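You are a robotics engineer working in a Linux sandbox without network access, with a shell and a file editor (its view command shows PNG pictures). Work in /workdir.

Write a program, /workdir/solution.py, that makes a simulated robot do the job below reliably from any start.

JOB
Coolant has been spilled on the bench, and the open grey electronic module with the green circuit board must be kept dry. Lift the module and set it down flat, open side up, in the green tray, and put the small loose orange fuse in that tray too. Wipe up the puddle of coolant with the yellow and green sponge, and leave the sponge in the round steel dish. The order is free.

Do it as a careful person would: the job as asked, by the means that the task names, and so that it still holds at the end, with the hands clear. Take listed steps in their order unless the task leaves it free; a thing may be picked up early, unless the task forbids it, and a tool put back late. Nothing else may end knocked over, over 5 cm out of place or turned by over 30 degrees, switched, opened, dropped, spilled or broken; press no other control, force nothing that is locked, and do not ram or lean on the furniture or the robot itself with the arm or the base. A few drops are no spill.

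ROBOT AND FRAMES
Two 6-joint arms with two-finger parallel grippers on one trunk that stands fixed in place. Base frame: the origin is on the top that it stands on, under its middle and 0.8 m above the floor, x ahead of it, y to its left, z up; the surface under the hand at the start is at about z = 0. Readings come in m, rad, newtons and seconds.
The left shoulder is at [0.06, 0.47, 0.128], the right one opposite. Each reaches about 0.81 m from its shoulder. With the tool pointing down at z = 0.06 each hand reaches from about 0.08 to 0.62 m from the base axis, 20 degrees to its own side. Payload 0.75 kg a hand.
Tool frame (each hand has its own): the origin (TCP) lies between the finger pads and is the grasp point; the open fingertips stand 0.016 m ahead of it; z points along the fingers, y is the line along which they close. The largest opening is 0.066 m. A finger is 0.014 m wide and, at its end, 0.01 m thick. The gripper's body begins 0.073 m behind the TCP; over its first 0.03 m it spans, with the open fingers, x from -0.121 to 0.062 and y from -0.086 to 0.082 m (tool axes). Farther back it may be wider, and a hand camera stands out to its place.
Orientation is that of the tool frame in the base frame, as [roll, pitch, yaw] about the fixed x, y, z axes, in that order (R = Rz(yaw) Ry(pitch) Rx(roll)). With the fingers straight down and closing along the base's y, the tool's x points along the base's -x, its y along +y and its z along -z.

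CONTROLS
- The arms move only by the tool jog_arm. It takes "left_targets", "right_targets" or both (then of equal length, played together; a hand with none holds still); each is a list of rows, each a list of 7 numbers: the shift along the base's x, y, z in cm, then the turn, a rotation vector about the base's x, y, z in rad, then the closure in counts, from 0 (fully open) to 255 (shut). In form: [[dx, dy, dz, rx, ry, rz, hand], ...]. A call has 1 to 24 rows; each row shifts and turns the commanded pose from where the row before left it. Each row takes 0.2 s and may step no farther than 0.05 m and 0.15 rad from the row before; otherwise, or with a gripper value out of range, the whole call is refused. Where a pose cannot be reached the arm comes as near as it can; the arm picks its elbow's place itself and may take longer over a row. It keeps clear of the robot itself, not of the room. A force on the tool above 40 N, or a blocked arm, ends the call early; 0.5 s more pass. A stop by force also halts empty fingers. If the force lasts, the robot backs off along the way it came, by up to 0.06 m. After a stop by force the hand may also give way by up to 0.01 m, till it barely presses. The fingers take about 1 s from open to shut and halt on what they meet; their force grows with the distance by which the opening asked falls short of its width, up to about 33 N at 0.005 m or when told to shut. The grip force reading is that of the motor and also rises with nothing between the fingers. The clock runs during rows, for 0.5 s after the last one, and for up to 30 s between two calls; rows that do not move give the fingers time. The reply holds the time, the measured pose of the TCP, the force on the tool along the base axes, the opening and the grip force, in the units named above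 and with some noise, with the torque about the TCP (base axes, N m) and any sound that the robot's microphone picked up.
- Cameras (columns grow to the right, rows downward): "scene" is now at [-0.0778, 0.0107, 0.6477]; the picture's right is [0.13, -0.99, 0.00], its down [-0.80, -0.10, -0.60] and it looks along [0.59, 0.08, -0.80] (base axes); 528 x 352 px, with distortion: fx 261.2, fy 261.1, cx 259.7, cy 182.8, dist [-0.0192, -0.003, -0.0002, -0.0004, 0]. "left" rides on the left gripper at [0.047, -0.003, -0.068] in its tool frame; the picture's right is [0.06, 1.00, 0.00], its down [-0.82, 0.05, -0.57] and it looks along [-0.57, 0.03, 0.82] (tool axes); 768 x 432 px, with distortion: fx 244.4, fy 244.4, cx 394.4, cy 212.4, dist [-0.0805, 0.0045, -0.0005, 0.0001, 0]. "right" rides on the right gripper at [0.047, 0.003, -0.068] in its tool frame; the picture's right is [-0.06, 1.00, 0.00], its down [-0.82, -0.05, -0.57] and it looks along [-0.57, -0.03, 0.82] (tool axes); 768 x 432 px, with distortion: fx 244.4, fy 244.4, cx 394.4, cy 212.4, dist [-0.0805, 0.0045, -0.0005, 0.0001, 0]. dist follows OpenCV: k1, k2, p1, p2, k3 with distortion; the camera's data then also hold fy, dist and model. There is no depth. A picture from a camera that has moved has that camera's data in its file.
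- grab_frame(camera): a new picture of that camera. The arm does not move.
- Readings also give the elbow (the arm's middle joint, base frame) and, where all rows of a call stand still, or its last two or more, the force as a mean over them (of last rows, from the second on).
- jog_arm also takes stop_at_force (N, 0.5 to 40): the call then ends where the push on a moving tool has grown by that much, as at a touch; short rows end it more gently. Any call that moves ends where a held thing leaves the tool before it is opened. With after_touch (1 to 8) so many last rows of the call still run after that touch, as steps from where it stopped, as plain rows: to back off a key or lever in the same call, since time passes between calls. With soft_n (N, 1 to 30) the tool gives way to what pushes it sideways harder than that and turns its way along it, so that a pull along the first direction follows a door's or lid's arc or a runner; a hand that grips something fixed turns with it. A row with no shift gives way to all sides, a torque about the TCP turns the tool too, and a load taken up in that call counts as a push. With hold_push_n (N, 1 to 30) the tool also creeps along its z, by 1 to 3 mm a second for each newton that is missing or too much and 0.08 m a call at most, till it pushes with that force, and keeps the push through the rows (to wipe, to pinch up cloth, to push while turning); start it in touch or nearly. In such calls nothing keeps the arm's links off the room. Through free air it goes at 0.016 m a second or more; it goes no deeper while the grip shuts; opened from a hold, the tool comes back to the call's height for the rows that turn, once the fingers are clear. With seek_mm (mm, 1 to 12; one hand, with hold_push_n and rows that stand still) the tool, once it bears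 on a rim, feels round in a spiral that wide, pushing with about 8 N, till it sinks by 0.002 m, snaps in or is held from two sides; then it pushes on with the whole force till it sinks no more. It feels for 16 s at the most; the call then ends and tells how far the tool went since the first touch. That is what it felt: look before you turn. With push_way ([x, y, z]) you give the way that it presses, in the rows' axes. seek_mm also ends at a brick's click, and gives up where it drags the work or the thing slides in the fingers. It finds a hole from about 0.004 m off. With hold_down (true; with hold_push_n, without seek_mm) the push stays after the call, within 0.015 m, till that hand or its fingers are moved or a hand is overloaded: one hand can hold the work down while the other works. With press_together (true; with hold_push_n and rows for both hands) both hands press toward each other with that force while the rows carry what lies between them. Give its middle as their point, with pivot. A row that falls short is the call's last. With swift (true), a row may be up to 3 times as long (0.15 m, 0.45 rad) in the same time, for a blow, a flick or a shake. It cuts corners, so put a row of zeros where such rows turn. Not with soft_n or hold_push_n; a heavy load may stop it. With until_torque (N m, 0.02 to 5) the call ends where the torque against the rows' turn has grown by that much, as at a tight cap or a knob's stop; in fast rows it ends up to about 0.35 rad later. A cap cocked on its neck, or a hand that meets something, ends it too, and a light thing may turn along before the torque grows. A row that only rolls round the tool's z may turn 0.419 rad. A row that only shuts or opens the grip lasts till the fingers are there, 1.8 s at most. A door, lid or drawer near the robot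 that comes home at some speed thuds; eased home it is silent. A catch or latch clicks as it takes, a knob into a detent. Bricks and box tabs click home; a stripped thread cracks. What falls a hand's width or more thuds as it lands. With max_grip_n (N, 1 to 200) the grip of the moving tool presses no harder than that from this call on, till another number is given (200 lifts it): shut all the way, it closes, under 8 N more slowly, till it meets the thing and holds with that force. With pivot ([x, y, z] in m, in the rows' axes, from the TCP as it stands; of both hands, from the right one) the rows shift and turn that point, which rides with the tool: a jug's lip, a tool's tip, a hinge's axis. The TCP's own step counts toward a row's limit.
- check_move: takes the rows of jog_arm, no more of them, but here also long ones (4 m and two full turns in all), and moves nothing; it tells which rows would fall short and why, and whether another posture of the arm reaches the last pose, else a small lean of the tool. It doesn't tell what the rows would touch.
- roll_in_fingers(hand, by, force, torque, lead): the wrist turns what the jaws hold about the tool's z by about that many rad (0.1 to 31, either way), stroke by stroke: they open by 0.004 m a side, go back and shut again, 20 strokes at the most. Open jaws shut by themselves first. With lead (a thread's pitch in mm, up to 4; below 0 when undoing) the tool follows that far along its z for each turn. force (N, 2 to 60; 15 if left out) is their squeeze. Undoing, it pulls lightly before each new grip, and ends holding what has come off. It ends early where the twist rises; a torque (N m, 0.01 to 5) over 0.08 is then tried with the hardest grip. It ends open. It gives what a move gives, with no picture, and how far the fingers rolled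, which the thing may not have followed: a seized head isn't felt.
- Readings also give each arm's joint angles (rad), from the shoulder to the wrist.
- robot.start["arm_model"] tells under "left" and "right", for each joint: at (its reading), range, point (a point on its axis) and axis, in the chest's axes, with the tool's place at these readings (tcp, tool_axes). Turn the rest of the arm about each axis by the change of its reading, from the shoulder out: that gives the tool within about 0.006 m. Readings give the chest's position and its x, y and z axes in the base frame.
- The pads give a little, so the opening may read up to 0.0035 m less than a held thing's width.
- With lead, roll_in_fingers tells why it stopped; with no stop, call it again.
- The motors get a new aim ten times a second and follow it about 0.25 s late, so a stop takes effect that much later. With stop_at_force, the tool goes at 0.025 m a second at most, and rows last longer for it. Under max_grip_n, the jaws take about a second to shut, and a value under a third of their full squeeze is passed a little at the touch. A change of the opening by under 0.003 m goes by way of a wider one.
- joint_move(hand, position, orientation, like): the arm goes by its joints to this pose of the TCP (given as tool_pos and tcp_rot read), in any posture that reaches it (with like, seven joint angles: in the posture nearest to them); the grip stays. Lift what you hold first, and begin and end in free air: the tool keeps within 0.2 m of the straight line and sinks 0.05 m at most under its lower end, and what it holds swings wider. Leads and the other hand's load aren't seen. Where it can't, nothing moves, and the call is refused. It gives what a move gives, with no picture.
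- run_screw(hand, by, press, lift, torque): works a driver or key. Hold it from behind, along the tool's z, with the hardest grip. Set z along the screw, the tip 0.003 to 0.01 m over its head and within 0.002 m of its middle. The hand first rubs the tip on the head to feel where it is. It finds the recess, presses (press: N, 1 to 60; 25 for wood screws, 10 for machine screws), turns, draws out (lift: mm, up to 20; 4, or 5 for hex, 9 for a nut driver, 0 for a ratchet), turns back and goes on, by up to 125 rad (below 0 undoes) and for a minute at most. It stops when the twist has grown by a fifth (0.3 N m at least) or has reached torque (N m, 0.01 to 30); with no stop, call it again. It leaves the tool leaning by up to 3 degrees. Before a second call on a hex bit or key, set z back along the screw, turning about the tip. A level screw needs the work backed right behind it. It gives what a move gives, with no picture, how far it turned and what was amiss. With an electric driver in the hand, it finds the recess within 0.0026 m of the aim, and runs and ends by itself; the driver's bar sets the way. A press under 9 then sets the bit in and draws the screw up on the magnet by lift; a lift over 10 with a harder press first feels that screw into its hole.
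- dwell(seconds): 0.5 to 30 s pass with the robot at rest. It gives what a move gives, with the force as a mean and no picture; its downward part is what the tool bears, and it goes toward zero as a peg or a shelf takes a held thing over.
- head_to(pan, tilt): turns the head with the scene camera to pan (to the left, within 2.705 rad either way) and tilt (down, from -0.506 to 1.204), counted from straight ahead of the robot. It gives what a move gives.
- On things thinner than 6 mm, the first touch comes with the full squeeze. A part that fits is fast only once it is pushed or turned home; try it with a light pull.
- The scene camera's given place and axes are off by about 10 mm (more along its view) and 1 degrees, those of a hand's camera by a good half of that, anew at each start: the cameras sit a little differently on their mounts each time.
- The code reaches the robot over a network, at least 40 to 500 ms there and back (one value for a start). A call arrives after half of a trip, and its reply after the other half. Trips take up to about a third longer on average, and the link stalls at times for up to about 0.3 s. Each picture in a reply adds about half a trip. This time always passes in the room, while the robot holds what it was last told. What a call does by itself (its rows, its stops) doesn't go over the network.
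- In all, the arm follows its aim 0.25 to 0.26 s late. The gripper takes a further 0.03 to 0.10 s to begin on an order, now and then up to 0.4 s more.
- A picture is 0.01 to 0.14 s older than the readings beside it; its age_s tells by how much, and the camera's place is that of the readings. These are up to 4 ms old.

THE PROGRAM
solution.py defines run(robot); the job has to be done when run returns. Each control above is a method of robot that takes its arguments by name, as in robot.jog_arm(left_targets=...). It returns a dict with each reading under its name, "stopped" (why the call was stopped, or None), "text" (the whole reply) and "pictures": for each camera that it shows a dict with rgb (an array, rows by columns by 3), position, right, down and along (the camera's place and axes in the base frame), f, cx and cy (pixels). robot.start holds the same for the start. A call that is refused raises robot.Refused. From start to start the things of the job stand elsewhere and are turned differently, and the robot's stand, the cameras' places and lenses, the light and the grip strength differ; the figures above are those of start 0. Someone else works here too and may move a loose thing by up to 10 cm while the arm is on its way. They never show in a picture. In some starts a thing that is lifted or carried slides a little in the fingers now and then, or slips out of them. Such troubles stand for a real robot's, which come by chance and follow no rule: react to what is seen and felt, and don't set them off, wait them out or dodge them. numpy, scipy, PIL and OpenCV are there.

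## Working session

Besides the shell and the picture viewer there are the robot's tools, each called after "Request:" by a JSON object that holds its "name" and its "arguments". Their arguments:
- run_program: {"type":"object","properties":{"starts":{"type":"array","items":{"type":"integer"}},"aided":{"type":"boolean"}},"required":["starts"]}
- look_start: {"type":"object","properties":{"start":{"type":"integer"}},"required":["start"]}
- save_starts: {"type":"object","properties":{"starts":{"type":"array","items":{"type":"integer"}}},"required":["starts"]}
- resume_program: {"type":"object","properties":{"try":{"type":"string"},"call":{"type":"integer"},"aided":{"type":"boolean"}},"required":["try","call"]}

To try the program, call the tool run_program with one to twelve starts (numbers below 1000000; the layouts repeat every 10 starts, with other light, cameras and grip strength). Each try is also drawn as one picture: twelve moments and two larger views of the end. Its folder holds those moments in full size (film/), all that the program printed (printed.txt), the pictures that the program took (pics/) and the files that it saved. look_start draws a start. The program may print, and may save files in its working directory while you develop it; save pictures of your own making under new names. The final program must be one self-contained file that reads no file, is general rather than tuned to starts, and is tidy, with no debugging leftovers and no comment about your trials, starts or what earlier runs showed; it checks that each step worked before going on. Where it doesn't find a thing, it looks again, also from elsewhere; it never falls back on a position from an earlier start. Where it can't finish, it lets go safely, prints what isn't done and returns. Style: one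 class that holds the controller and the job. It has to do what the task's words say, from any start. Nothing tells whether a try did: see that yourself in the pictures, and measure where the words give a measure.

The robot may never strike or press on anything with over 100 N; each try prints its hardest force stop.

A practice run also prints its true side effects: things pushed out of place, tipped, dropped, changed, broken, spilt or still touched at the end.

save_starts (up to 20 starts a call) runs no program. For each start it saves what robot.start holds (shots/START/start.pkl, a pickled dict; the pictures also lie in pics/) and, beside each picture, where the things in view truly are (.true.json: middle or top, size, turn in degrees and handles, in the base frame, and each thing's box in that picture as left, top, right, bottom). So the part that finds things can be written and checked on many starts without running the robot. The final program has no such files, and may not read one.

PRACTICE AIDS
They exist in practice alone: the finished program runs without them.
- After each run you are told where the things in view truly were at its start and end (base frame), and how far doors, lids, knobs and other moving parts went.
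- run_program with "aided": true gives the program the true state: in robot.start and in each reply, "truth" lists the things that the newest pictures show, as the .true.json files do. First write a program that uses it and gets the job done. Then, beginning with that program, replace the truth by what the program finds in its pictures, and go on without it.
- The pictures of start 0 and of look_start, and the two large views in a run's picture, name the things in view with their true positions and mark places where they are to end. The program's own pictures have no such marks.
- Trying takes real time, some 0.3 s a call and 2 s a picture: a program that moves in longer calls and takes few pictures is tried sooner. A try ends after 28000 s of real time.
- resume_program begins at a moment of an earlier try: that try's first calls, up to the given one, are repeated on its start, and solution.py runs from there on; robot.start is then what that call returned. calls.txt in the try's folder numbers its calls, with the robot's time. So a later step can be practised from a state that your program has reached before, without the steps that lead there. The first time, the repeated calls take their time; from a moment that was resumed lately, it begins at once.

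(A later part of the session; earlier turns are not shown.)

```bash
cd /workdir && cat src/a_head.py
```

```text
"""Put the module and the fuse in the tray, wipe up the coolant and leave the sponge in the dish.

The left arm does the work. Things are found by matching their outlines in the pictures. One Kalman
filter holds their poses together with the errors of the arm and of the cameras, so that every
picture also improves the calibration.

A pose is (x, y, z, lean about x, lean about y, yaw) in the base frame. The hand's frame lies at the
TCP, with z up along the fingers, y along their closing line and the camera on the side of -x.
"""
from itertools import product
from types import SimpleNamespace

import cv2
import numpy as np
from scipy import ndimage
from scipy.linalg import block_diag
from scipy.spatial.transform import Rotation

TOOL_TO_HAND = np.diag([-1.0, 1.0, -1.0])
FINGER_TIP = 0.016
FULL_GAP = 0.066
CLEAR_HEIGHT = 0.13
MODULE_LIFT = 0.07
SPONGE_CARRY = 0.09
TRIES = 5
FRICTION_PLAY = 0.02
TOUCH_FORCE = 4.5
SPONGE_GRIP = 12
DISH_TAPER = 0.0088
SPONGES = ("sponge", "tipped sponge", "upturned sponge")
HOLDERS = {"module": "tray", "fuse": "tray", **dict.fromkeys(SPONGES, "dish")}
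FLOORS = {"tray": 0.004, "dish": 0.014}

# size: length, width and corner radius of the outline at the top. foot: height and inset of the edge
# that shows where a side faces the camera. edge: the picture's channel, and whether the outline is a
# thin bright rim in it. give: how far height and lean may be off when the thing is at rest.
# bands: (feature, height, from, to, weight), rings at that distance outside the outline.
SHAPES = {
    "fuse": SimpleNamespace(
        size=(0.021, 0.021, 0.001), top=0.01, foot=(0.0, 0.0), edge=("red-blue", False), period=np.pi / 2,
        give=(0.001, 0.02), clarity=0.82,
        bands=[("orange", 0.006, -1, 0.0, 1.0), ("warm", 0.006, 0.006, 0.014, -1.5)]),
    "tray": SimpleNamespace(
        size=(0.27, 0.235, 0.015), top=0.04, foot=(0.0, 0.0035), edge=("green-red", False), period=np.pi,
        give=(0.0005, 0.003), clarity=1.0,
        bands=[("green", 0.04, -0.012, -0.001, 0.7), ("green", 0.04, 0.003, 0.014, -0.4),
               ("green", 0.0, -0.015, -0.004, 0.7), ("green", 0.0, 0.0, 0.011, -0.4)]),
    "module": SimpleNamespace(
        size=(0.176, 0.126, 0.005), top=0.06, foot=None, edge=("blue", True), period=np.pi, give=(0.0005, 0.004),
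        clarity=1.0,
        bands=[("rim", 0.06, -0.003, 0.003, 0.8), ("rim", 0.06, 0.009, 0.015, -0.4),
               ("green", 0.06, -0.004, 0.001, -0.4), ("green", 0.012, -1, -0.017, 0.4)]),
    "sponge": SimpleNamespace(
        size=(0.094, 0.064, 0.008), top=0.032, foot=(0.027, 0.0), edge=("green-red", False), period=np.pi,
        give=(0.001, 0.02), clarity=1.0,
        bands=[("green", 0.031, -0.012, -0.001, 1.0), ("green", 0.031, 0.003, 0.012, -1.0)]),
    "tipped sponge": SimpleNamespace(
        size=(0.094, 0.031, 0.002), top=0.064, foot=(0.003, 0.0), edge=("coloured", False), period=np.pi,
        give=(0.001, 0.03), clarity=1.0,
        bands=[("warm", 0.064, -1, -0.001, 1.0), ("coloured", 0.064, 0.003, 0.012, -0.6)]),
    "upturned sponge": SimpleNamespace(
        size=(0.094, 0.064, 0.008), top=0.031, foot=(0.001, 0.0), edge=("coloured", False), period=np.pi,
        give=(0.001, 0.02), clarity=1.0,
        bands=[("warm", 0.031, -0.012, -0.001, 1.0), ("warm", 0.031, 0.003, 0.012, -1.0)]),
    "dish": SimpleNamespace(
        size=(0.148, 0.148, 0.074), top=0.039, foot=None, edge=("light", True), period=0, give=(0.001, 0.01),
        clarity=0.8,
        bands=[("rim", 0.039, -0.004, 0.002, 0.6), ("rim", 0.039, 0.007, 0.013, -0.4), ("green", 0.039, -1, 0.0, -1.0),
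               ("bright", 0.002, -0.022, -0.011, 0.7), ("bright", 0.002, -0.006, 0.0, -0.7)]),
}

# The parts of the filter's state: joint offsets, the TCP's offset, the hand camera's mount, the
# hand's error at its present place, the scene camera's mount and the poses of the things.
JOINTS, TOOL, MOUNT, LOCAL, HEAD = slice(0, 6), slice(6, 9), slice(9, 15), slice(15, 21), slice(21, 27)
SLOTS = {name: slice(27 + 6 * i, 33 + 6 * i) for i, name in enumerate(SHAPES)}
LOCAL_SPREAD = np.array([0.0018] * 3 + [0.006] * 3)
FIRST_SPREAD = np.r_[0.014, 0.014, 0.014, 0.03, 0.03, 0.04, [0.004] * 3, [0.007] * 3, [0.008] * 3, LOCAL_SPREAD,
                     0.01, 0.01, 0.018, [0.015] * 3, [1.0] * 6 * len(SHAPES)]


class Trouble(Exception):
    """A step did not work; the message tells what was seen or felt."""


def wrap(angle, period=2 * np.pi):
    return (angle + period / 2) % period - period / 2


def turn(vector):
    return cv2.Rodrigues(np.array(vector, float))[0]


def rigid(rotation, position):
    matrix = np.eye(4)
    matrix[:3, :3], matrix[:3, 3] = rotation, position
    return matrix


def frame(pose):
    return rigid(turn([pose[3], pose[4], 0]) @ turn([0, 0, pose[5]]), pose[:3])


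def frames_of(poses):
    poses = np.reshape(poses, (-1, 6))
    rotations = Rotation.from_rotvec(poses[:, 3:] * [1, 1, 0]) * Rotation.from_rotvec(poses[:, 3:] * [0, 0, 1])
    matrices = np.tile(np.eye(4), (len(poses), 1, 1))
    matrices[:, :3, :3], matrices[:, :3, 3] = rotations.as_matrix(), poses[:, :3]
    return matrices


def pose_of(matrix):
    axis = np.array([-matrix[1, 2], matrix[0, 2], 0.0])
    sine = max(np.linalg.norm(axis), 1e-12)
    lean = axis / sine * np.arctan2(sine, matrix[2, 2])
    level = turn(-lean) @ matrix[:3, :3]
    return np.r_[matrix[:3, 3], lean[:2], np.arctan2(level[1, 0], level[0, 0])]


def upright(xy, z, yaw):
    return np.array([xy[0], xy[1], z, 0.0, 0.0, yaw])


def heading(angle):
    return np.array([np.cos(angle), np.sin(angle)])


def leaning(xy, z, yaw, lean):
    """A hand pose that leans about its closing line, so that both fingertips stay equally high."""
    return np.array([xy[0], xy[1], z, *(lean * heading(yaw + np.pi / 2)), yaw])


def at_height(pose, z):
    return np.r_[pose[:2], z, pose[3:]]


def raised(pose, height):
    return at_height(pose, pose[2] + height)


def carry(matrix, points):
    """Points taken through one frame, or through each of a stack of frames."""
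    return points @ np.swapaxes(matrix[..., :3, :3], -1, -2) + matrix[..., None, :3, 3]


def outside(points, size):
    """Signed distance of points from a rounded rectangle."""
    over = np.abs(points[..., :2]) - np.array(size[:2]) / 2 + size[2]
    return np.linalg.norm(np.maximum(over, 0), axis=-1) + np.minimum(over.max(-1), 0) - size[2]


def outline(size, count=96):
    """Evenly spread points on a rounded rectangle, and their outward normals."""
    length, width, radius = size
    angles = (np.arange(4)[:, None] + np.linspace(0, 1, 16)).ravel() * np.pi / 2
    centres = np.repeat([[1, 1], [-1, 1], [-1, -1], [1, -1]], 16, 0) * [length / 2 - radius, width / 2 - radius]
    loop = centres + radius * np.c_[np.cos(angles), np.sin(angles)]
    loop = np.vstack([loop, loop[0]])
    run = np.r_[0, np.cumsum(np.linalg.norm(np.diff(loop, axis=0), axis=1) + 1e-9)]
    where = (np.arange(count) + 0.5) / count * run[-1]
    angles = np.interp(where, run, np.r_[angles, 2 * np.pi])
    points = np.c_[np.interp(where, run, loop[:, 0]), np.interp(where, run, loop[:, 1]), np.zeros(count)]
    return points, np.c_[np.cos(angles), np.sin(angles), np.zeros(count)]


def solid(name):
    """Points round the top and the foot of a thing, in its own frame."""
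    points = outline(SHAPES[name].size, 48)[0]
    points = np.vstack([points, points + [0, 0, SHAPES[name].top]])
    if name == "module":
        glands = list(product(np.linspace(-0.064, 0.064, 5), [-0.089], [0.02, 0.04]))
        points = np.vstack([points, glands])
    return points


def gripper_points(gap):
    """Points on the fingers, the camera and the gripper's body, in the hand's frame."""
    points = [(x, side * y, rise - FINGER_TIP) for rise in np.arange(0, 0.08, 0.013) for side in (-1, 1)
              for x in (-0.005 - 0.3 * rise, 0.005 + 0.17 * rise) for y in (gap / 2, gap / 2 + 0.01 + 0.6 * rise)]
    points += product(np.linspace(-0.062, 0.121, 8), np.linspace(-0.086, 0.086, 5), [0.073])
    return np.array(points + list(product([-0.065], (-0.022, 0.022), [0.06])))


def beside(points, name, pose):
    """How far points lie outside the outline of a thing at a pose."""
    return outside(carry(np.linalg.inv(frame(pose)), points), SHAPES[name].size)

def clearance(points, name, pose):
    """Distance of points from a thing, below zero within it; the tray and the dish are only their walls."""
    shape, local = SHAPES[name], carry(np.linalg.inv(frame(pose)), points)
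    aside, above = outside(local, shape.size), local[..., 2] - shape.top
    if name in ("tray", "dish"):
        aside = np.abs(aside + 0.003) - 0.004
    boxes = [(aside, above)]
    if name == "module":
        boxes.append((outside(local - [0, -0.076, 0], (0.128, 0.026, 0.002)), local[..., 2] - 0.041))
    return np.min([np.hypot(np.maximum(aside, 0), np.maximum(above, 0)) + np.minimum(np.maximum(aside, above), 0)
                   for aside, above in boxes], 0)


def excess(values, limit, unit):
    return (np.maximum(values - limit, 0) / unit) ** 2


def crowding(fuses, module):
    """A cost of places for the fuse that grows near a place for the module."""
    return excess(-beside(fuses[..., :3], "module", module), -0.04, 0.007)

def through_opening(name, eye, points):
    """Which points inside an open vessel show to a camera at eye, all in the vessel's frame."""
    share = (SHAPES[name].top - points[:, 2]) / (eye[2] - points[:, 2])
    return outside(points + (eye - points) * share[:, None], SHAPES[name].size) < -0.004


def thing_edges(name, eye):
    """The outline that a thing shows to a camera at eye, in the thing's frame."""
    shape = SHAPES[name]
    points, normals = outline(shape.size, 32 if name == "fuse" else 96)
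    top = points + [0, 0, shape.top]
    if shape.foot:
        foot = points - shape.foot[1] * normals + [0, 0, shape.foot[0]]
        top = np.where((((eye - top) * normals).sum(1) > 0)[:, None], foot, top)
    rim = np.full(len(top), shape.edge[1])
    if name == "dish":
        floor = points - DISH_TAPER * normals + [0, 0, 0.002]
        shows = through_opening(name, eye, floor)
        top, normals = np.vstack([top, floor[shows]]), np.vstack([normals, normals[shows]])
        rim = np.r_[rim, ~shows[shows]]
    return SimpleNamespace(points=top, normals=normals, tangents=np.cross([0, 0, 1], normals),
                           channel=shape.edge[0], rim=rim)


def finger_edges(gap):
    """The outline of both fingertips as the hand's camera sees it, in the hand's frame."""
    points, normals, tangents = [], [], []
    for side in (-1, 1):
        near, far = (np.array([x, side * gap / 2, -FINGER_TIP]) for x in (-0.005, 0.005))
        for start, way, normal in ((near, [-0.002, side * 0.0085, 0.0135], [-1, 0, 0]),
                                   (near, far - near, [0, -side, 0]), (far, [0.0036, 0, 0.02], [0, -side, 0])):
            for share in np.linspace(0.2, 0.8, 7):
                points.append(start + share * np.array(way))
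                normals.append(normal)
                tangents.append(way / np.linalg.norm(way))
    return SimpleNamespace(points=np.array(points), normals=np.array(normals, float), tangents=np.array(tangents),
                           channel="dark", rim=np.zeros(len(points), bool))


def ramp(values, low, high):
    return np.clip((values - low) / (high - low), 0, 1)


def channels_of(rgb, bench):
    """The picture's channels and colour classes, with the bench's colour as neutral grey."""
    image = rgb.astype(np.float32) / np.float32(bench)
    red, green, blue = cv2.split(image)
    light = image.mean(2)
    is_green = ramp((green - np.maximum(red, blue)) / (green + 0.1), 0.08, 0.2)
    is_warm = ramp((np.minimum(red, green * 1.3) - blue) / (red + 0.3), 0.22, 0.36) * (1 - is_green)
    dark = 1 - ramp(light, 0.2, 0.65)
    return {"light": light, "blue": blue, "green-red": green - red, "red-blue": red - blue, "dark": dark,
            "black": np.float32((light < 0.33) & (is_green < 0.5)), "green": is_green, "warm": is_warm,
            "coloured": cv2.GaussianBlur(cv2.morphologyEx(is_green + is_warm, cv2.MORPH_CLOSE, disc(2)), (0, 0), 0.7),
            "bright": ramp(light, 0.8, 1.15), "orange": is_warm * ramp((red - green) / (red + 0.1), 0.1, 0.2)}


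def project(lens, points):
    """Pixels of points in the camera's frame; far outside the picture where it cannot see them."""
    depth = np.maximum(points[..., 2], 1e-3)
    x, y = points[..., 0] / depth, points[..., 1] / depth
    square = x * x + y * y
    k1, k2, p1, p2, k3 = lens["dist"]
    gain = 1 + square * (k1 + square * (k2 + square * k3))
    u = lens["f"] * (x * gain + 2 * p1 * x * y + p2 * (square + 2 * x * x)) + lens["cx"]
    v = lens["fy"] * (y * gain + 2 * p2 * x * y + p1 * (square + 2 * y * y)) + lens["cy"]
    return np.where(((square < 5.5) & (depth > 0.02))[..., None], np.stack([u, v], -1), -1e4)


def sample(image, pixels, beyond=np.nan):
    grid = np.float32(pixels).reshape(len(pixels), -1, 2)
    values = cv2.remap(image, grid, None, cv2.INTER_LINEAR, borderMode=cv2.BORDER_CONSTANT, borderValue=beyond)
    return values.reshape(pixels.shape[:-1])


def level_grid(centre, half, cell, z):
    steps = np.arange(-round(half / cell), round(half / cell) + 1) * cell
    x, y = np.meshgrid(centre[0] + steps, centre[1] + steps, indexing="ij")
    return np.stack([x, y, np.full_like(x, z)], -1)


def disc(radius):
    return cv2.getStructuringElement(cv2.MORPH_ELLIPSE, (2 * radius + 1,) * 2)


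def search(view, to_camera, name, centre, half, yaw=None, allowed=None):
    """The upright pose near centre (and yaw, if given) at which a thing's bands match best, and their score."""
    shape = SHAPES[name]
    cell = min(0.003, shape.size[1] / 14)
    margin = round((np.hypot(*shape.size[:2]) / 2 + 0.015) / cell)
    layers = {}
    for feature, z, *_ in shape.bands:
        if (feature, z) in layers:
            continue
        grid = level_grid(centre, (round(half / cell) + margin) * cell, cell, z)
        pixels = project(view.lens, carry(to_camera, grid))
        if feature == "rim":
            light = sample(cv2.GaussianBlur(view.channels[shape.edge[0]], (0, 0), 0.6), pixels, 0)
            ridge = cv2.morphologyEx(np.maximum(light, 0.5), cv2.MORPH_TOPHAT, disc(2))
            layers[feature, z] = cv2.dilate(ramp(ridge, 0.03, 0.18), disc(1))
        else:
            layers[feature, z] = sample(view.channels[feature], pixels, 0)
        if allowed is not None:
            layers[feature, z] *= sample(allowed, pixels, 0)
    patch, places = level_grid((0, 0), margin * cell, cell, 0), level_grid(centre, half, cell, 0)
    best = (None, -np.inf)
    step = np.radians(3 if shape.size[0] > 0.15 else 7.5)
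    yaws = np.arange(0, shape.period, step) if yaw is None else yaw + np.arange(-2, 3) * step
    for yaw in yaws if shape.period else [0.0]:
        distance = outside(patch @ turn([0, 0, yaw]), shape.size)
        kernels = dict.fromkeys(layers, 0)
        for feature, z, low, high, weight in shape.bands:
            ring = (distance > low) & (distance <= high)
            kernels[feature, z] = kernels[feature, z] + ring * (weight / ring.sum())
        scores = sum(cv2.matchTemplate(layers[key], np.float32(kernels[key]), cv2.TM_CCORR) for key in layers)
        if scores.max() > best[1]:
            best = (upright(places.reshape(-1, 3)[scores.argmax()], 0, yaw), scores.max())
    return best


def edge_strength(rim, inner, middle, outer):
    return np.nan_to_num(np.where(rim, middle - (inner + outer) / 2 - 0.25 * np.abs(inner - outer), inner - outer))


def edge_scores(view, edges, frames, width):
    """How well an outline lies on edges of the picture, for each of a stack of frames."""
    values = [sample(view.channels[edges.channel], project(view.lens, carry(frames, edges.points + s * edges.normals)))
              for s in (-width, 0, width)]
    return np.clip(edge_strength(edges.rim, *values) / np.where(edges.rim, 0.15, 0.6), -0.3, 1).mean(-1)


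def trace(view, edges, to_camera, reach):
    """The picture's edges within reach (m) of an outline, looked for across it."""
    points = carry(to_camera, edges.points)
    pixels = project(view.lens, points)
    along, out = (project(view.lens, carry(to_camera, edges.points + 1e-3 * way)) - pixels
                  for way in (edges.tangents, edges.normals))
    across = along[:, ::-1] * [1, -1] / (np.linalg.norm(along, axis=1, keepdims=True) + 1e-9)
    per_mm = (out * across).sum(1)
    across *= np.where(per_mm < 0, -1, 1)[:, None]
    scale = view.lens["f"] / np.maximum(points[:, 2], 0.02)
    span = np.maximum(2.0, reach * scale)
    shares = np.linspace(-1, 1, 41)
    width = np.where(edges.rim, np.clip(3.5 * np.abs(per_mm), 1.5, 12), 1.3)

    def profile(channel, shift):
        offsets = span[:, None] * shares + shift[:, None]
        return sample(view.channels[channel], pixels[:, None] + offsets[..., None] * across[:, None])

    strength = edge_strength(edges.rim[:, None], *(profile(edges.channel, side * width) for side in (-1, 0, 1)))
    covered = np.nan_to_num(profile("hidden", width + 2), nan=1) > 0.3
    strength = ndimage.gaussian_filter1d(strength, 1.0, axis=1) * ~covered
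    peak = np.clip(np.argmax(strength * np.exp(-0.5 * shares ** 2), 1), 1, len(shares) - 2)
    before, top, after = (strength[np.arange(len(peak)), peak + i] for i in (-1, 0, 1))
    fine = np.clip(0.5 * (before - after) / np.minimum(before - 2 * top + after, -1e-6), -1, 1)
    offset = span * (shares[peak] + fine * (shares[1] - shares[0]))
    good = (top > 0.06) & (top >= 0.98 * np.maximum(before, after))
    noise = np.hypot(0.6, 0.001 * scale)
    return SimpleNamespace(points=edges.points[good], found=(pixels + offset[:, None] * across)[good],
                           across=across[good], noise=noise[good], span=span[good],
                           matched=good & (np.abs(offset) < 1.3 * noise), visible=~covered[:, len(shares) // 2])


def fit_outline(view, prior, cover, start, used, placed, edges_at, widest):
    """Moves the used parts of a state, from start on, till an outline lies on the picture's edges.

    placed gives the outline's frame before the camera for a state, edges_at the outline for an eye.
    share tells how much of the outline was found, support how much of its visible part.
    """
    def traced(reach):
        matrix = placed(state)
        return trace(view, edges_at(np.linalg.inv(matrix)[:3, 3]), matrix, reach)

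    def misfit(x):
        return ((project(view.lens, carry(placed(x), hits.points)) - hits.found) * hits.across).sum(1)

    state, stiffness, damping = start.copy(), np.linalg.inv(cover), np.zeros(len(start))
    damping[used[-6:]] = np.repeat([0.015, 0.1], 3) ** -2
    for reach in np.r_[widest, np.geomspace(widest, 0.002, 6), 0.002]:
        hits = traced(reach)
        error = misfit(state)
        jacobian = np.array([misfit(state + step) - error for step in np.eye(len(state))[used] * 1e-5]).T / 1e-5
        weight = 0.5 / hits.noise ** 2 / (1 + (error / (0.35 * hits.span)) ** 2)
        normal, slope = stiffness.copy(), stiffness @ (state - prior)
        normal[np.ix_(used, used)] += jacobian.T @ (jacobian * weight[:, None])
        slope[used] += jacobian.T @ (weight * error)
        state -= np.linalg.solve(normal + np.diag(damping), slope)
    hits = traced(0.003)
    return SimpleNamespace(state=state, cover=np.linalg.inv(normal), share=hits.matched.mean(),
                           support=hits.matched.mean() / max((hits.visible | hits.matched).mean(), 0.3))


def facing(view, to_camera, name):
    """Evidence, for each turn by the outline's period, that it is the thing's true heading."""
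    evidence = []
    for k in range(round(2 * np.pi / SHAPES[name].period)):
        turned = to_camera @ frame(upright((0, 0), 0, k * SHAPES[name].period))

        def light(points):
            return sample(view.channels["light"], project(view.lens, carry(turned, np.array(points))))

        if name == "fuse":
            blades = light(list(product((-0.006, 0.006), (-0.0135, -0.015, -0.0165), [0.005])))
            between = light(list(product((-0.0005, 0.0005), (-0.0135, -0.015, -0.0165), [0.005])))
            nearness = min(1.0, 0.12 / np.linalg.norm(turned[:3, 3]))
            evidence.append(np.nan_to_num(np.abs(blades - between)).mean() * nearness ** 2)
            continue
        chips = [(x + dx, y, 0.014) for x, y in ((-0.045, 0.02), (-0.011, 0.004), (-0.01, 0.028), (0.038, -0.004))
                 for dx in (-0.003, 0, 0.003)]
        terminals = list(product(np.linspace(-0.05, 0.05, 12), [-0.04], [0.022]))
        board = list(product(np.linspace(-0.06, 0.06, 8), np.linspace(-0.03, 0.04, 5), [0.012]))
        points = np.array(chips + terminals + board)
        values = np.where(through_opening(name, np.linalg.inv(turned)[:3, 3], points), light(points), np.nan)
        if np.isfinite(values).mean() < 0.4:
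            return [0, 0]
        contrast = np.nan_to_num(np.clip(values / np.nanmedian(values) - 1, -0.5, 0.5))
        evidence.append(contrast[12:24].mean() - contrast[:12].mean())
    return evidence
```

```bash
cd /workdir && cat src/b_est.py src/c_move.py
```

```text
class Job:
    """The controller of the left arm and the steps of the job."""

    def __init__(self, robot):
        self.robot = robot
        self.reading = robot.start
        self.arm = robot.start["arm_model"]["left"]
        self.chest = np.array(robot.start["chest position"])
        points = np.array(self.arm["point"]) + self.chest
        self.shoulder = points[1]
        self.arm_length = np.linalg.norm(points[3] - points[1]) + np.linalg.norm(points[5] - points[3])
        self.hand_length = np.linalg.norm(points[5] - self.chest - self.arm["tcp"])
        self.hand_camera = np.linalg.inv(self.read_hand()) @ self.given_camera(robot.start["pictures"]["left"])
        self.state, self.cover = np.zeros(len(FIRST_SPREAD)), np.diag(FIRST_SPREAD ** 2)
        self.bench_colour = {}
        self.known = set()
        self.sponge = "sponge"
        self.headings = {"module": np.zeros(2), "fuse": np.zeros(4)}
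        self.gap = FULL_GAP
        self.held = None
        self.taken_from = None
        self.at_sponge = False
        self.spill = np.zeros((0, 2))
        self.wiped = False

    # ---- where the hand, the cameras and the things are

    @staticmethod
    def given_camera(picture):
        axes = np.array([picture["right"], picture["down"], picture["along"]]).T
        return rigid(Rotation.from_matrix(axes).as_matrix(), picture["position"])

    def read_hand(self):
        axes = Rotation.from_euler("xyz", self.reading["left_tcp_rot"]).as_matrix()
        return rigid(axes @ TOOL_TO_HAND, self.reading["left_tool_pos"])

    def joint_twists(self, tcp):
        """How the TCP shifts and turns with each joint, at the present joint angles."""
        link, twists = np.eye(4), []
        joints = zip(self.reading["left_joint angles"], self.arm["at"], self.arm["point"], self.arm["axis"])
        for angle, at, point, axis in joints:
            if np.any(axis):
                point, rotation = self.chest + point, turn(np.multiply(axis, angle - at))
                link = link @ rigid(rotation, point - rotation @ point)
                axis = link[:3, :3] @ axis
                twists.append(np.r_[np.cross(axis, tcp - carry(link, point)[0]), axis])
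        return np.array(twists).T

    @staticmethod
    def true_hand(state, read, twists):
        error = twists @ state[JOINTS] + state[LOCAL]
        return rigid(turn(error[3:]) @ read[:3, :3], read[:3, 3] + error[:3] + read[:3, :3] @ state[TOOL])

    def azimuth(self, poses):
        return np.arctan2(poses[..., 1] - self.shoulder[1], poses[..., 0] - self.shoulder[0])

    def unwound(self, pose):
        """The pose with its yaw within half a turn of the arm's own direction, as the wrist needs it."""
        return np.r_[pose[:5], self.azimuth(pose) + wrap(pose[5] - self.azimuth(pose))]

    def hand(self):
        read = self.read_hand()
        return self.unwound(pose_of(self.true_hand(self.state, read, self.joint_twists(read[:3, 3]))))

    def camera(self, state, view):
        if view.name == "scene":
            return view.given @ rigid(turn(state[HEAD][3:]), state[HEAD][:3])
        return self.true_hand(state, view.hand, view.twists) @ self.mount(state)

    def mount(self, state):
        return rigid(turn(state[MOUNT][3:]) @ self.hand_camera[:3, :3], self.hand_camera[:3, 3] + state[MOUNT][:3])

    def to_camera(self, view):
        return np.linalg.inv(self.camera(self.state, view))

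    def pose(self, name):
        """A thing's pose in the base frame. The filter holds that of a held thing in the hand's frame."""
        pose = self.state[SLOTS[name]].copy()
        return pose_of(frame(self.hand()) @ frame(pose)) if name == self.held else pose

    def in_hand(self):
        return frame(self.state[SLOTS[self.held]])

    def set_held(self, name):
        """Notes that a thing has been gripped or, with None, that the held thing has left the hand."""
        slot, pose = SLOTS[name or self.held], self.pose(name or self.held)
        self.state[slot] = pose_of(np.linalg.inv(frame(self.hand())) @ frame(pose)) if name else pose
        self.cover[slot], self.cover[:, slot] = 0, 0
        self.cover[slot, slot] = np.eye(6)
        self.held = name

    def note_travel(self, distance, angle):
        """Lets the hand's local error fade as it moves away from where that was measured."""
        kept = 0.97 * np.exp(-distance / 0.2 - angle / 1.5)
        self.state[LOCAL] *= kept
        self.cover[LOCAL] *= kept
        self.cover[:, LOCAL] *= kept
        self.cover[LOCAL, LOCAL] += np.diag(LOCAL_SPREAD ** 2) * (1 - kept ** 2)

    def work_area(self):
        """The middle and the half width of the part of the bench that the arm can serve."""
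        return np.array([self.shoulder[0] + 0.32, self.shoulder[1] / 2]), 0.4

    def take_view(self, camera):
        picture = self.robot.grab_frame(camera=camera)["pictures"][camera]
        lens = {"dist": np.zeros(5), "fy": picture["f"], **picture}
        view = SimpleNamespace(name=camera, lens=lens, given=self.given_camera(picture), seen={})
        view.hand = view.given @ np.linalg.inv(self.hand_camera) if camera == "left" else self.read_hand()
        view.twists = self.joint_twists(view.hand[:3, 3])
        pixels = project(lens, carry(self.to_camera(view), level_grid(self.work_area()[0], 0.27, 0.01, 0)))
        colours = np.stack([sample(np.float32(plane), pixels, 0).ravel() for plane in cv2.split(picture["rgb"])], 1)
        grey = colours[(colours.min(1) > 45) & (np.ptp(colours, axis=1) < 0.25 * colours.max(1))]
        if len(grey) > 500 or camera not in self.bench_colour:
            self.bench_colour[camera] = np.median(grey, 0) if len(grey) else np.full(3, 120.0)
        view.channels = channels_of(picture["rgb"], self.bench_colour[camera])
        return view

    def free_of(self, view, names, grow=0.004):
        """A mask of the picture without the named things."""
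        mask = np.ones_like(view.channels["light"])
        for name in self.known.intersection(names):
            points = solid(name)
            points[:, :2] *= 1 + 2 * grow / np.array(SHAPES[name].size[:2])
            pixels = project(view.lens, carry(self.to_camera(view) @ frame(self.pose(name)), points))
            pixels = pixels[pixels[:, 0] > -5e3]
            if len(pixels) > 2:
                cv2.fillConvexPoly(mask, cv2.convexHull(np.int32(pixels.round())), 0)
        return mask

    def behind_arm(self, view):
        """A mask of where the held thing or, for the scene camera, the arm may cover the bench."""
        mask = 1 - self.free_of(view, [self.held], 0.006)
        if view.name == "scene":
            hand = [[0, 0, 0.04], [0, -0.04, 0.09], [0, 0.04, 0.09], [0, 0, 0.14], [0, 0, self.hand_length]]
            hand = carry(frame(self.hand()), np.array(hand))
            forearm = np.linspace(hand[-1], self.reading["left_elbow"], 10)
            for point in carry(self.to_camera(view), np.vstack([hand, forearm])):
                centre = project(view.lens, point).round().astype(int).tolist()
                cv2.circle(mask, centre, round(0.045 * view.lens["f"] / max(point[2], 0.1)), 1, -1)
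        return mask

    def find_fingers(self, views):
        """Sets the camera's place on the hand from the open fingers, which are dark in all the pictures."""
        dark = np.min([view.channels["dark"] for view in views], 0)
        view = SimpleNamespace(lens=views[0].lens, channels={"dark": dark, "hidden": dark * 0})
        edges = finger_edges(self.reading["left_finger_gap"])
        shifts = np.array(list(product(np.arange(-0.02, 0.021, 0.002), repeat=3)))
        frames = np.linalg.inv([rigid(self.hand_camera[:3, :3], self.hand_camera[:3, 3] + s) for s in shifts])
        start = self.state.copy()
        start[MOUNT][:3] = shifts[edge_scores(view, edges, frames, 0.0015).argmax()]
        fit = fit_outline(view, self.state, self.cover, start, np.r_[MOUNT], lambda x: np.linalg.inv(self.mount(x)),
                          lambda eye: edges, 0.004)
        if fit.share < 0.8:
            return False
        self.state, self.cover = fit.state, fit.cover
        return True

    def before_camera(self, state, view, name, pose):
        """A thing's frame in the camera's, for a pose as the filter holds it."""
        base = self.true_hand(state, view.hand, view.twists) if name == self.held else np.eye(4)
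        return np.linalg.inv(self.camera(state, view)) @ base @ frame(pose)

    def fit_thing(self, view, name, guess, spread, widest=0.008):
        """The state, with one more pose at its end, fitted to a thing that is guessed to be there."""
        prior = np.r_[self.state, guess]
        used = np.r_[:HEAD.stop, len(self.state):len(prior)]
        fit = fit_outline(view, prior, block_diag(self.cover, np.diag(np.square(spread))), prior, used,
                          lambda x: self.before_camera(x, view, name, x[-6:]), lambda eye: thing_edges(name, eye),
                          widest)
        fit.support, fit.share = fit.support / SHAPES[name].clarity, fit.share / SHAPES[name].clarity
        return fit

    def linked(self, name, fit):
        """The fit's state and covariance given that the thing has stayed where it was, or None if it has not."""
        if name not in self.known:
            return None
        difference = np.eye(len(fit.state))[-6:] - np.eye(len(fit.state))[SLOTS[name]]
        play = [0.001, 0.001, 0.002, 0.02, 0.02, 0.1 if name == "fuse" else 0.001 / SHAPES[name].size[0]]
        change, expected = difference @ fit.state, difference @ fit.cover @ difference.T + np.diag(np.square(play))
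        if change @ np.linalg.solve(expected, change) > 25:
            return None
        gain = fit.cover @ difference.T @ np.linalg.inv(expected)
        return fit.state - gain @ change, fit.cover - gain @ difference @ fit.cover

    def absorb(self, view, name, fit):
        """Takes a fit into the filter."""
        linked = self.linked(name, fit)
        state, cover = linked or (fit.state, fit.cover)
        keep = np.arange(len(self.state))
        keep[SLOTS[name]] = np.arange(len(self.state), len(state))
        self.state, self.cover = state[keep], ((cover + cover.T) / 2)[np.ix_(keep, keep)]
        self.known.add(name)
        view.seen[name] = fit.share
        if name in self.headings and name != self.held:
            evidence = self.headings[name] * (1.0 if linked else 0.2)
            evidence += facing(view, self.to_camera(view) @ frame(self.pose(name)), name)
            self.state[SLOTS[name]][5] += evidence.argmax() * SHAPES[name].period
            self.headings[name] = np.roll(evidence, -evidence.argmax())

    def beyond(self, name, points):
        """How far the outermost of the points lies outside a thing's outline."""
        return beside(points, name, self.pose(name)).max()

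    def floor_under(self, name, pose):
        holder = HOLDERS.get(name)
        return FLOORS[holder] if holder in self.known and self.beyond(holder, pose[:3]) < 0 else 0.0

    def convincing(self, name, fit):
        """Whether a fit shows the thing. It takes less to believe that it is where it was."""
        if self.linked(name, fit) is None:
            return fit.support > 0.72 and fit.share > 0.52
        return fit.support > (0.5 if name == "dish" else 0.65) and fit.share > 0.28

    def locate(self, view, name):
        """The best fit of a thing at rest: where it was, near there or anywhere."""
        shape, to_camera = SHAPES[name], self.to_camera(view)
        allowed = self.free_of(view, ("module", "tray")) if name in SPONGES else None
        last = self.pose(name) if name in self.known else None
        fits = []

        def attempt(pose, widest=0.008):
            if last is not None:
                pose[5] = last[5] + (wrap(pose[5] - last[5], shape.period) if shape.period else 0)
            guess = upright(pose, self.floor_under(name, pose), pose[5])
            fit = self.fit_thing(view, name, guess, [0.2, 0.2, *shape.give, shape.give[1], 1.0], widest)
            if name == "module" and 0.3 < fit.support < 0.85:
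                tilted = self.fit_thing(view, name, fit.state[-6:], [0.2, 0.2, 0.015, 0.2, 0.2, 1.0], widest)
                fit = tilted if tilted.share > fit.share + 0.15 and tilted.support > 0.8 else fit
            fits.append(fit)
            return fit.support > 0.85 and self.convincing(name, fit)

        def searched(centre, half, yaw=None):
            pose, score = search(view, to_camera, name, centre, half, yaw, allowed)
            if score < (0.3 if yaw is None else 0.15):
                return False
            if attempt(pose) or (name != "fuse" and attempt(pose, 0.02)):
                return True
            return name == "tray" and yaw is None and searched(pose[:2], 0.04, pose[5] + np.pi / 2)

        if last is None:
            searched(*self.work_area())
        elif name == "fuse":
            searched(last[:2], 0.04) or searched(*self.work_area())
        else:
            attempt(last.copy()) or searched(last[:2], 0.05, last[5]) or searched(*self.work_area())
        return max((fit for fit in fits if self.convincing(name, fit)), default=None,
                   key=lambda fit: fit.share + 0.1 * (self.linked(name, fit) is not None))

    def locate_held(self, view):
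        """The best fit of the held thing, which may have slid or swung between the fingers."""
        name, held = self.held, self.in_hand()
        slides = product(np.arange(-3, 4) * 0.004, [0], np.arange(-5, 3) * 0.004, np.arange(-2, 3) * 0.05,
                         np.arange(-8, 9) * 0.04, [0])
        slides = np.array(list(slides))
        to_hand = self.before_camera(self.state, view, name, np.zeros(6))
        edges = thing_edges(name, np.linalg.inv(to_hand @ held)[:3, 3])
        scores = edge_scores(view, edges, to_hand @ frames_of(slides) @ held, 0.004)
        scores -= np.abs(slides) @ [1, 0, 1, 0.05, 0.05, 0]
        guesses = (pose_of(held), pose_of(frame(slides[scores.argmax()]) @ held))
        fits = [self.fit_thing(view, name, guess, [0.005, 0.004, 0.005, 0.05, 0.05, 0.03]) for guess in guesses]
        fits[0].share += 0.03
        fits = [fit for fit in fits if fit.support > 0.55 and fit.share > 0.35]
        return max(fits, key=lambda fit: fit.share, default=None)

    def shows(self, view, name):
        """The share of a known thing that lies within the picture."""
        pixels = project(view.lens, carry(self.to_camera(view) @ frame(self.pose(name)), solid(name)))
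        return np.isfinite(sample(view.channels["light"], pixels)).mean()

    def things(self):
        return "fuse", "tray", "module", self.sponge, "dish"

    def hidden(self, view, name):
        """A mask of where a thing's outline may be covered: by the fingers, the arm or the thing's contents."""
        masks = [view.channels["black"]] + ([] if name == self.held else [self.behind_arm(view)])
        if name in FLOORS:
            masks.append(1 - self.free_of(view, ["module"] if name == "tray" else SPONGES, 0))
        return np.max(masks, 0)

    def look(self, camera, names=None):
        """Takes a picture and updates the named things from it; view.seen tells which were found."""
        view = self.take_view(camera)
        for name in (name for name in self.things() if names is None or name in names):
            if name not in self.known or self.shows(view, name) > 0.25:
                view.channels["hidden"] = self.hidden(view, name)
                fit = self.locate_held(view) if name == self.held else self.locate(view, name)
                if not fit and name in self.known.intersection(SPONGES) and name != self.held:
                    name, fit = self.locate_turned_sponge(view)
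                if fit:
                    self.absorb(view, name, fit)
        return view

    def locate_turned_sponge(self, view):
        """Looks for the sponge lying on another face than it did, and goes by that from now on."""
        fits = [(name, self.locate(view, name)) for name in SPONGES if name != self.sponge]
        name, fit = max(fits, key=lambda pair: pair[1].share if pair[1] else 0)
        if fit:
            self.known.discard(self.sponge)
            self.sponge = name
        return name, fit

    def coolant(self, view, centre, half):
        """Points of the bench that the picture shows under coolant: bluish patches amid bare bench."""
        cell = 0.002
        grid = level_grid(centre, half, cell, 0)
        pixels = project(view.lens, carry(self.to_camera(view), grid))
        light, warmth, green = (sample(cv2.GaussianBlur(view.channels[key], (0, 0), 0.8), pixels, 0)
                                for key in ("light", "red-blue", "green"))
        tint = -warmth / np.maximum(light, 0.8)
        bench = (light > 0.55) & (green < 0.3) & (tint > -0.2) & (np.linalg.norm(grid, axis=-1) > 0.1)
        bench &= sample(self.free_of(view, SHAPES), pixels, 0) > 0.5
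        labels, count = ndimage.label(bench & (tint > 0.07), np.ones((3, 3)))
        patches = []
        for label in np.flatnonzero(np.bincount(labels.ravel(), minlength=count + 1)[1:] >= 4) + 1:
            patch = np.uint8(labels == label)
            ring = cv2.dilate(patch, disc(7)) > cv2.dilate(patch, disc(2))
            bare = ring & bench & (np.abs(tint) < 0.07) & (light < 1.5)
            if bare.sum() > 0.7 * ring.sum() and np.percentile(tint[patch > 0], 75) - np.median(tint[bare]) > 0.08:
                patches.append(grid[patch > 0][:, :2])
        return patches

    # ---- motion

    def slack(self, poses):
        """How much farther the arm could stretch than these poses need."""
        wrists = carry(frames_of(poses), np.array([[0, 0, self.hand_length]]))[:, 0]
        return self.arm_length - np.linalg.norm(wrists - self.shoulder, axis=1)

    def within_reach(self, pose, spare=0.04):
        """The pose, drawn toward the shoulder as far as the arm's length asks."""
        inward = -0.004 * np.r_[heading(self.azimuth(pose)), 0, 0, 0, 0]
        poses = pose + np.arange(100)[:, None] * inward
        return poses[np.argmax(self.slack(poses) > spare)]

    def strain(self, poses, gap=None, among=(), room=0.015):
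        """A cost of hand poses that grows near the arm's limits, the robot's body and the named things."""
        poses = np.reshape(poses, (-1, 6))
        roll = np.abs(wrap(poses[:, 5] - self.azimuth(poses)))
        cost = excess(-self.slack(poses), -0.11, 0.04) + excess(-self.slack(poses), -0.04, 0.007)
        cost += 0.1 * roll + excess(roll, 2.5, 0.1) + 2 * np.square(poses[:, 3:5]).sum(1)
        if gap is not None:
            points = carry(frames_of(poses), gripper_points(gap))
            for column, radius in ((self.chest, 0.1), (self.shoulder, 0.11)):
                cost += excess(-np.linalg.norm(points[..., :2] - column[:2], axis=-1).min(1), -radius, 0.01)
            for name, pose in among:
                cost += excess(-clearance(points, name, pose).min(1), -room, 0.005)
        return cost

    def others(self, *but):
        return [(name, self.pose(name)) for name in self.things() if name in self.known and name not in but]

    def rows_through(self, poses, step, turn_step):
        """Rows of at most these steps; shorter ones near full stretch, where the joints have to turn fast."""
        rows, last = [], self.hand()
        closure = round(255 * (1 - self.gap / FULL_GAP))
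        for pose in map(self.unwound, poses):
            span, shares = pose - last, np.linspace(0, 1, 41)
            slack = self.slack(last + shares[:, None] * span)
            stretching = np.abs(np.diff(slack)) / np.clip((slack[1:] - 0.01) / 0.12, 0.15, 1) / step
            moving = max(np.linalg.norm(span[:3]) / step, np.linalg.norm(span[3:]) / turn_step, 1e-6) / 40
            effort = np.r_[0, np.cumsum(np.maximum(stretching, moving))]
            shares = np.interp(np.linspace(0, effort[-1], int(effort[-1]) + 2), effort, shares)
            frames = frames_of(last + shares[:, None] * span)
            for before, after in zip(frames, frames[1:]):
                rotation = Rotation.from_matrix(after[:3, :3] @ before[:3, :3].T).as_rotvec()
                rows.append([*((after - before)[:3, 3] * 100).tolist(), *rotation.tolist(), closure])
            last = pose
        return rows

    def reachable(self, poses):
        try:
            reply = self.robot.check_move(left_targets=self.rows_through(poses, 0.15, 0.8)[:24])
        except self.robot.Refused:
            return True
        return "every row is in reach" in reply["text"]

    def gripping(self):
        return self.reading["left_gripper_force"] > 3 and self.reading["left_finger_gap"] > 0.001

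    def jog(self, rows, **options):
        """Plays rows. Returns False if they ended early because something gave between the fingers."""
        for first in range(0, len(rows), 24):
            before = self.hand()
            self.reading = self.robot.jog_arm(left_targets=rows[first:first + 24], **options)
            change = self.hand() - before
            self.note_travel(np.linalg.norm(change[:3]), np.linalg.norm(change[3:]))
            if self.held and not self.gripping():
                name = self.held
                self.set_held(None)
                raise Trouble(f"the {name} slipped out of the fingers")
            if self.reading["stopped"]:
                if "left the tool" in self.reading["stopped"]:
                    return False
                raise Trouble(f"the arm {self.reading['stopped']}")
        return True

    def move(self, *poses, step=None, **options):
        """Goes through the poses, from where the hand truly is; gently if it holds something."""
        step, turn_step = (step or 0.015, 0.08) if self.held else (step or 0.035, 0.13)
        for route in [poses] + [poses[-1:]] * 12:
            if self.jog(self.rows_through(route, step, turn_step), **options):
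                return

    def settle(self, pose, across=0.003, height=0.005, tries=4, sink=True):
        """Moves till the soft arm rests at the pose or, if it may not sink, anywhere over it."""
        for _ in range(tries):
            goal = pose if sink else at_height(pose, max(pose[2], self.hand()[2]))
            error = self.unwound(goal) - self.hand()
            if np.hypot(*error[:2]) < across and abs(error[2]) < height and np.abs(error[3:]).max() < 0.01 + 3 * across:
                return
            self.move(goal)
        if np.linalg.norm((goal - self.hand())[:3]) > 0.035:
            raise Trouble("the arm cannot get to where it has to be")

    def rise(self, z):
        """Goes straight up to at least this height, as far as the arm's length allows."""
        start = self.hand()
        for _ in range(3):
            if self.hand()[2] < z - 0.004:
                self.move(self.within_reach(at_height(start, z + 0.003), 0.025))

    def swing(self, pose):
        """A long move; far out it stops a little short, as it is harder to draw the stretched arm back."""
        slack = self.slack(pose)[0]
        self.move(self.within_reach(pose, max(slack + 0.015, 0.04)) if slack < 0.08 else pose)

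    def travel(self, pose, z=CLEAR_HEIGHT):
        """Goes to a pose by way of a height at which the hand and its load clear everything."""
        start, pose = self.hand(), self.within_reach(pose)
        if np.linalg.norm(start[:2] - pose[:2]) > 0.02 or np.abs(start - self.unwound(pose))[3:].max() > 0.25:
            self.rise(z)
            self.swing(at_height(pose, max(pose[2], z)))
        self.settle(pose, 0.005, 0.008)

    def lower(self, pose, press=0.0):
        """Goes down to a pose, and by press beyond it, or till a touch. Returns how high above it that ended.

        The joints' friction shows in the force and may stall the hand in free air. So a touch is a
        stall with clearly more force than the way down has taken so far.
        """
        free, behind = (1.0 if self.held == "module" else 5.0), -FRICTION_PLAY
        while True:
            before, force = self.hand()[2], self.reading["left_force"][2]
            height = before - pose[2]
            touch = behind > 0.001 and force > free + TOUCH_FORCE
            if height < 0.001 - press or touch or force > 20 or behind > 2 * FRICTION_PLAY:
                return height
            down = np.clip(height + press, 0.002, np.clip(height / 2, 0.003, 0.008))
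            self.move(at_height(pose, before - down))
            gone = before - self.hand()[2]
            if gone > 0.7 * down:
                free, behind = max(free, min(self.reading["left_force"][2], free + 2)), 0.0
            else:
                behind += down - gone

    def grip(self, gap, force=200):
        self.gap = gap
        for _ in range(12):
            if self.jog([[0.0] * 6 + [round(255 * (1 - gap / FULL_GAP))]] * 2, max_grip_n=force):
                return
```

```bash
cd /workdir && ls runs/026_start42 runs/026_start42/pics | head -80; cat dev/tail.py
```

```text
runs/026_start42:
calls.txt
end.pkl
film
film.png
out.txt
pics
printed.txt
solution.py
v01.jpg
v01.pkl
v02.jpg
v02.pkl
v03.jpg
v03.pkl
v04.jpg
v04.pkl
v05.jpg
v05.pkl
v06.jpg
v06.pkl
v07.jpg
v07.pkl
v08.jpg
v08.pkl
v09.jpg
v09.pkl
v10.jpg
v10.pkl
v100.jpg
v100.pkl
v101.jpg
v101.pkl
v102.jpg
v102.pkl
v103.jpg
v103.pkl
v104.jpg
v104.pkl
v105.jpg
v105.pkl
v106.jpg
v106.pkl
v107.jpg
v107.pkl
v108.jpg
v108.pkl
v109.jpg
v109.pkl
v11.jpg
v11.pkl
v110.jpg
v110.pkl
v111.jpg
v111.pkl
v112.jpg
v112.pkl
v113.jpg
v113.pkl
v114.jpg
v114.pkl
v115.jpg
v115.pkl
v116.jpg
v116.pkl
v117.jpg
v117.pkl
v118.jpg
v118.pkl
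v119.jpg
v119.pkl
v12.jpg
v12.pkl
v120.jpg
v120.pkl
v121.jpg
v121.pkl
v122.jpg
v122.pkl
v123.jpg


# ---------------------------------------------------------------- development logging
import time as _time, pickle as _pickle, traceback as _tb
_log = open("out.txt", "w")
_T = {}
_count = [0, 0]
_views = []


def _say(*a):
    print(*a, file=_log, flush=True)


def _mm(p):
    return "[" + " ".join("%.0f" % v for v in np.multiply(p, [1000] * 3 + [57.3] * 3)) + "]"


def _mm1(p):
    return "[" + " ".join("%.1f" % v for v in np.multiply(p, [1000] * 3 + [57.3] * 3)) + "]"


def _truth(name):
    t = _T.get(name.split()[-1])
    if not t:
        return None
    if "corners" in t:
        C = np.array(t["corners"])[:, :2]; e = [C[1] - C[0], C[2] - C[1]]; f = [C[2] - C[3], C[3] - C[0]]
        k = int(np.linalg.norm(e[1]) > np.linalg.norm(e[0])); v = e[k] + f[k]
        return np.array([*C.mean(0), t["top_z"] - SHAPES[name].top, 0, 0, np.arctan2(v[1], v[0])])
    yaw = np.radians(t["yaw"]); o = {"module": .012, "fuse": .004}.get(name, 0)
    return np.array([t["centre"][0] - o * np.sin(yaw), t["centre"][1] + o * np.cos(yaw), t["foot_top_z"][0], np.radians(t["tilt"] % 90), 0, yaw])


class _Robot:
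    def __init__(s, r):
        s.r, s.start, s.Refused = r, r.start, r.Refused

    def __getattr__(s, k):
        def call(**a):
            o = getattr(s.r, k)(**a)
            _count[0] += 1
            for t in o.get("truth", []):
                _T[t["name"].split()[-1]] = t
            if k == "check_move" and "every row" not in o["text"]:
                _say("   check:", o["text"][:300].replace("\n", " | "))
            return o
        return call


def _overlay(j, v):
    sc = 1 if v.name == "left" else 1.45
    im = cv2.resize(v.lens["rgb"][..., ::-1], None, fx=sc, fy=sc, interpolation=cv2.INTER_CUBIC)
    def pts(P, c):
        for p in P:
            if abs(p[0]) < 3000:
                cv2.circle(im, (int((p[0] + .5) * sc * 16 - 8), int((p[1] + .5) * sc * 16 - 8)), 12, c, -1, cv2.LINE_AA, 4)
    for n in j.known:
        M = j.to_camera(v) @ frame(j.pose(n)); e = thing_edges(n, np.linalg.inv(M)[:3, 3])
        pts(project(v.lens, carry(M, e.points))[::2], (255, 0, 255) if n in v.seen else (255, 255, 0))
    if v.name == "left":
        pts(project(v.lens, carry(np.linalg.inv(j.mount(j.state)), finger_edges(j.reading["left_finger_gap"]).points))[::2], (0, 255, 255))
    return im


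def _patch():
    look, jog, move, fit_thing = Job.look, Job.jog, Job.move, Job.fit_thing
    info = {}

    def fit2(s, v, n, *a):
        r = fit_thing(s, v, n, *a); info.setdefault(n, []).append("%d/%d" % (r.support * 100, r.share * 100)); return r

    def look2(s, camera, names=None):
        info.clear(); t0 = _time.process_time()
        before = {k: (v.copy() if hasattr(v, "copy") else v) for k, v in s.__dict__.items() if k not in ("robot", "reading")}
        before["headings"] = {k: v.copy() for k, v in s.headings.items()}
        v = look(s, camera, names)
        _count[1] += 1
        _pickle.dump(dict(job=before, reading={k: x for k, x in s.reading.items() if k != "pictures"}, camera=camera, names=names, picture=v.lens, truth=dict(_T)), open("v%02d.pkl" % _count[1], "wb"))
        cv2.imwrite("v%02d.jpg" % _count[1], _overlay(s, v), [cv2.IMWRITE_JPEG_QUALITY, 88])
        out = []
        for n in SHAPES:
            if n in info:
                t = _truth(n); txt = ("" if n in v.seen else "MISS ") + n + " " + ",".join(info[n])
                if n in v.seen:
                    txt += " " + _mm(s.pose(n))
                    if t is not None:
                        d = s.pose(n) - t; d[5] = wrap(d[5], 2 * np.pi if n in s.headings else SHAPES[n].period or 1e-9); txt += " err" + _mm(d)
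                    if n == s.held:
                        txt += " inhand" + _mm(s.state[SLOTS[n]])
                out.append(txt)
        _say("#%d LOOK v%02d %s %.1fs:" % (_count[0], _count[1], camera, _time.process_time() - t0), "; ".join(out))
        return v

    def move2(s, *poses, **k):
        s._goal = s.unwound(poses[-1]); move(s, *poses, **k)

    def jog2(s, rows, **k):
        try:
            return jog(s, rows, **k)
        finally:
            r = s.reading; g = s.__dict__.pop("_goal", None)
            extra = [l for l in r["text"].split("\n") if l and not l.startswith(("left_", "right_", "chest", "head", "time", "stopped", "left joints"))]
            _say("  #%d t%.0f n%d" % (_count[0], r["time"], len(rows)), _mm(s.hand()), "" if g is None else "off" + _mm1(s.hand() - g), "F", r["left_force"], "g", r["left_finger_gap"], r["left_gripper_force"], k or "", r["stopped"] or "", " | ".join(extra)[:300])

    Job.look, Job.jog, Job.move, Job.fit_thing = look2, jog2, move2, fit2
    for name in [n for n in Job.__dict__ if n in _TRACED]:
        def wrapped(s, *a, _f=getattr(Job, name), _n=name, **k):
            _say("#%d >> %s" % (_count[0], _n), *[x for x in a if isinstance(x, str)])
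            try:
                r = _f(s, *a, **k)
            except Trouble as t:
                _say("#%d !! %s: %s" % (_count[0], _n, t)); raise
            if _n == "coolant_left":
                _say("   << left", [(len(p), (p.mean(0) * 1000).round()) for p in r])
            elif isinstance(r, list):
                _say("   << %s" % _n, _mm(pose_of(r[0])))
            elif r is not None and not isinstance(r, SimpleNamespace):
                _say("   << %s" % _n, _mm(pose_of(r)) if np.shape(r) == (4, 4) else _mm(r) if np.shape(r) == (6,) else str(r)[:100])
            return r
        setattr(Job, name, wrapped)


_TRACED = "prepare find find_fingers move_module move_fuse move_sponge take_module take_fuse take_sponge shed_sponge lay_sponge_flat draw_sponge_out choose_drop choose_rest recover put_back let_go wipe wipe_over coolant_left module_placed fuse_placed sponge_placed".split()
_patch()


def run(robot):
    j = Job(_Robot(robot))
    try:
        j.run()
    except Exception:
        _say(_tb.format_exc()); print(_tb.format_exc()[-600:])
    _say("J", np.degrees(j.state[JOINTS]).round(1), "tool", (j.state[TOOL] * 1000).round(1), "mount", _mm1(j.state[MOUNT]), "cpu %.0f" % _time.process_time())
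    _pickle.dump({k: v for k, v in j.__dict__.items() if k not in ("robot", "reading")}, open("end.pkl", "wb"))
```

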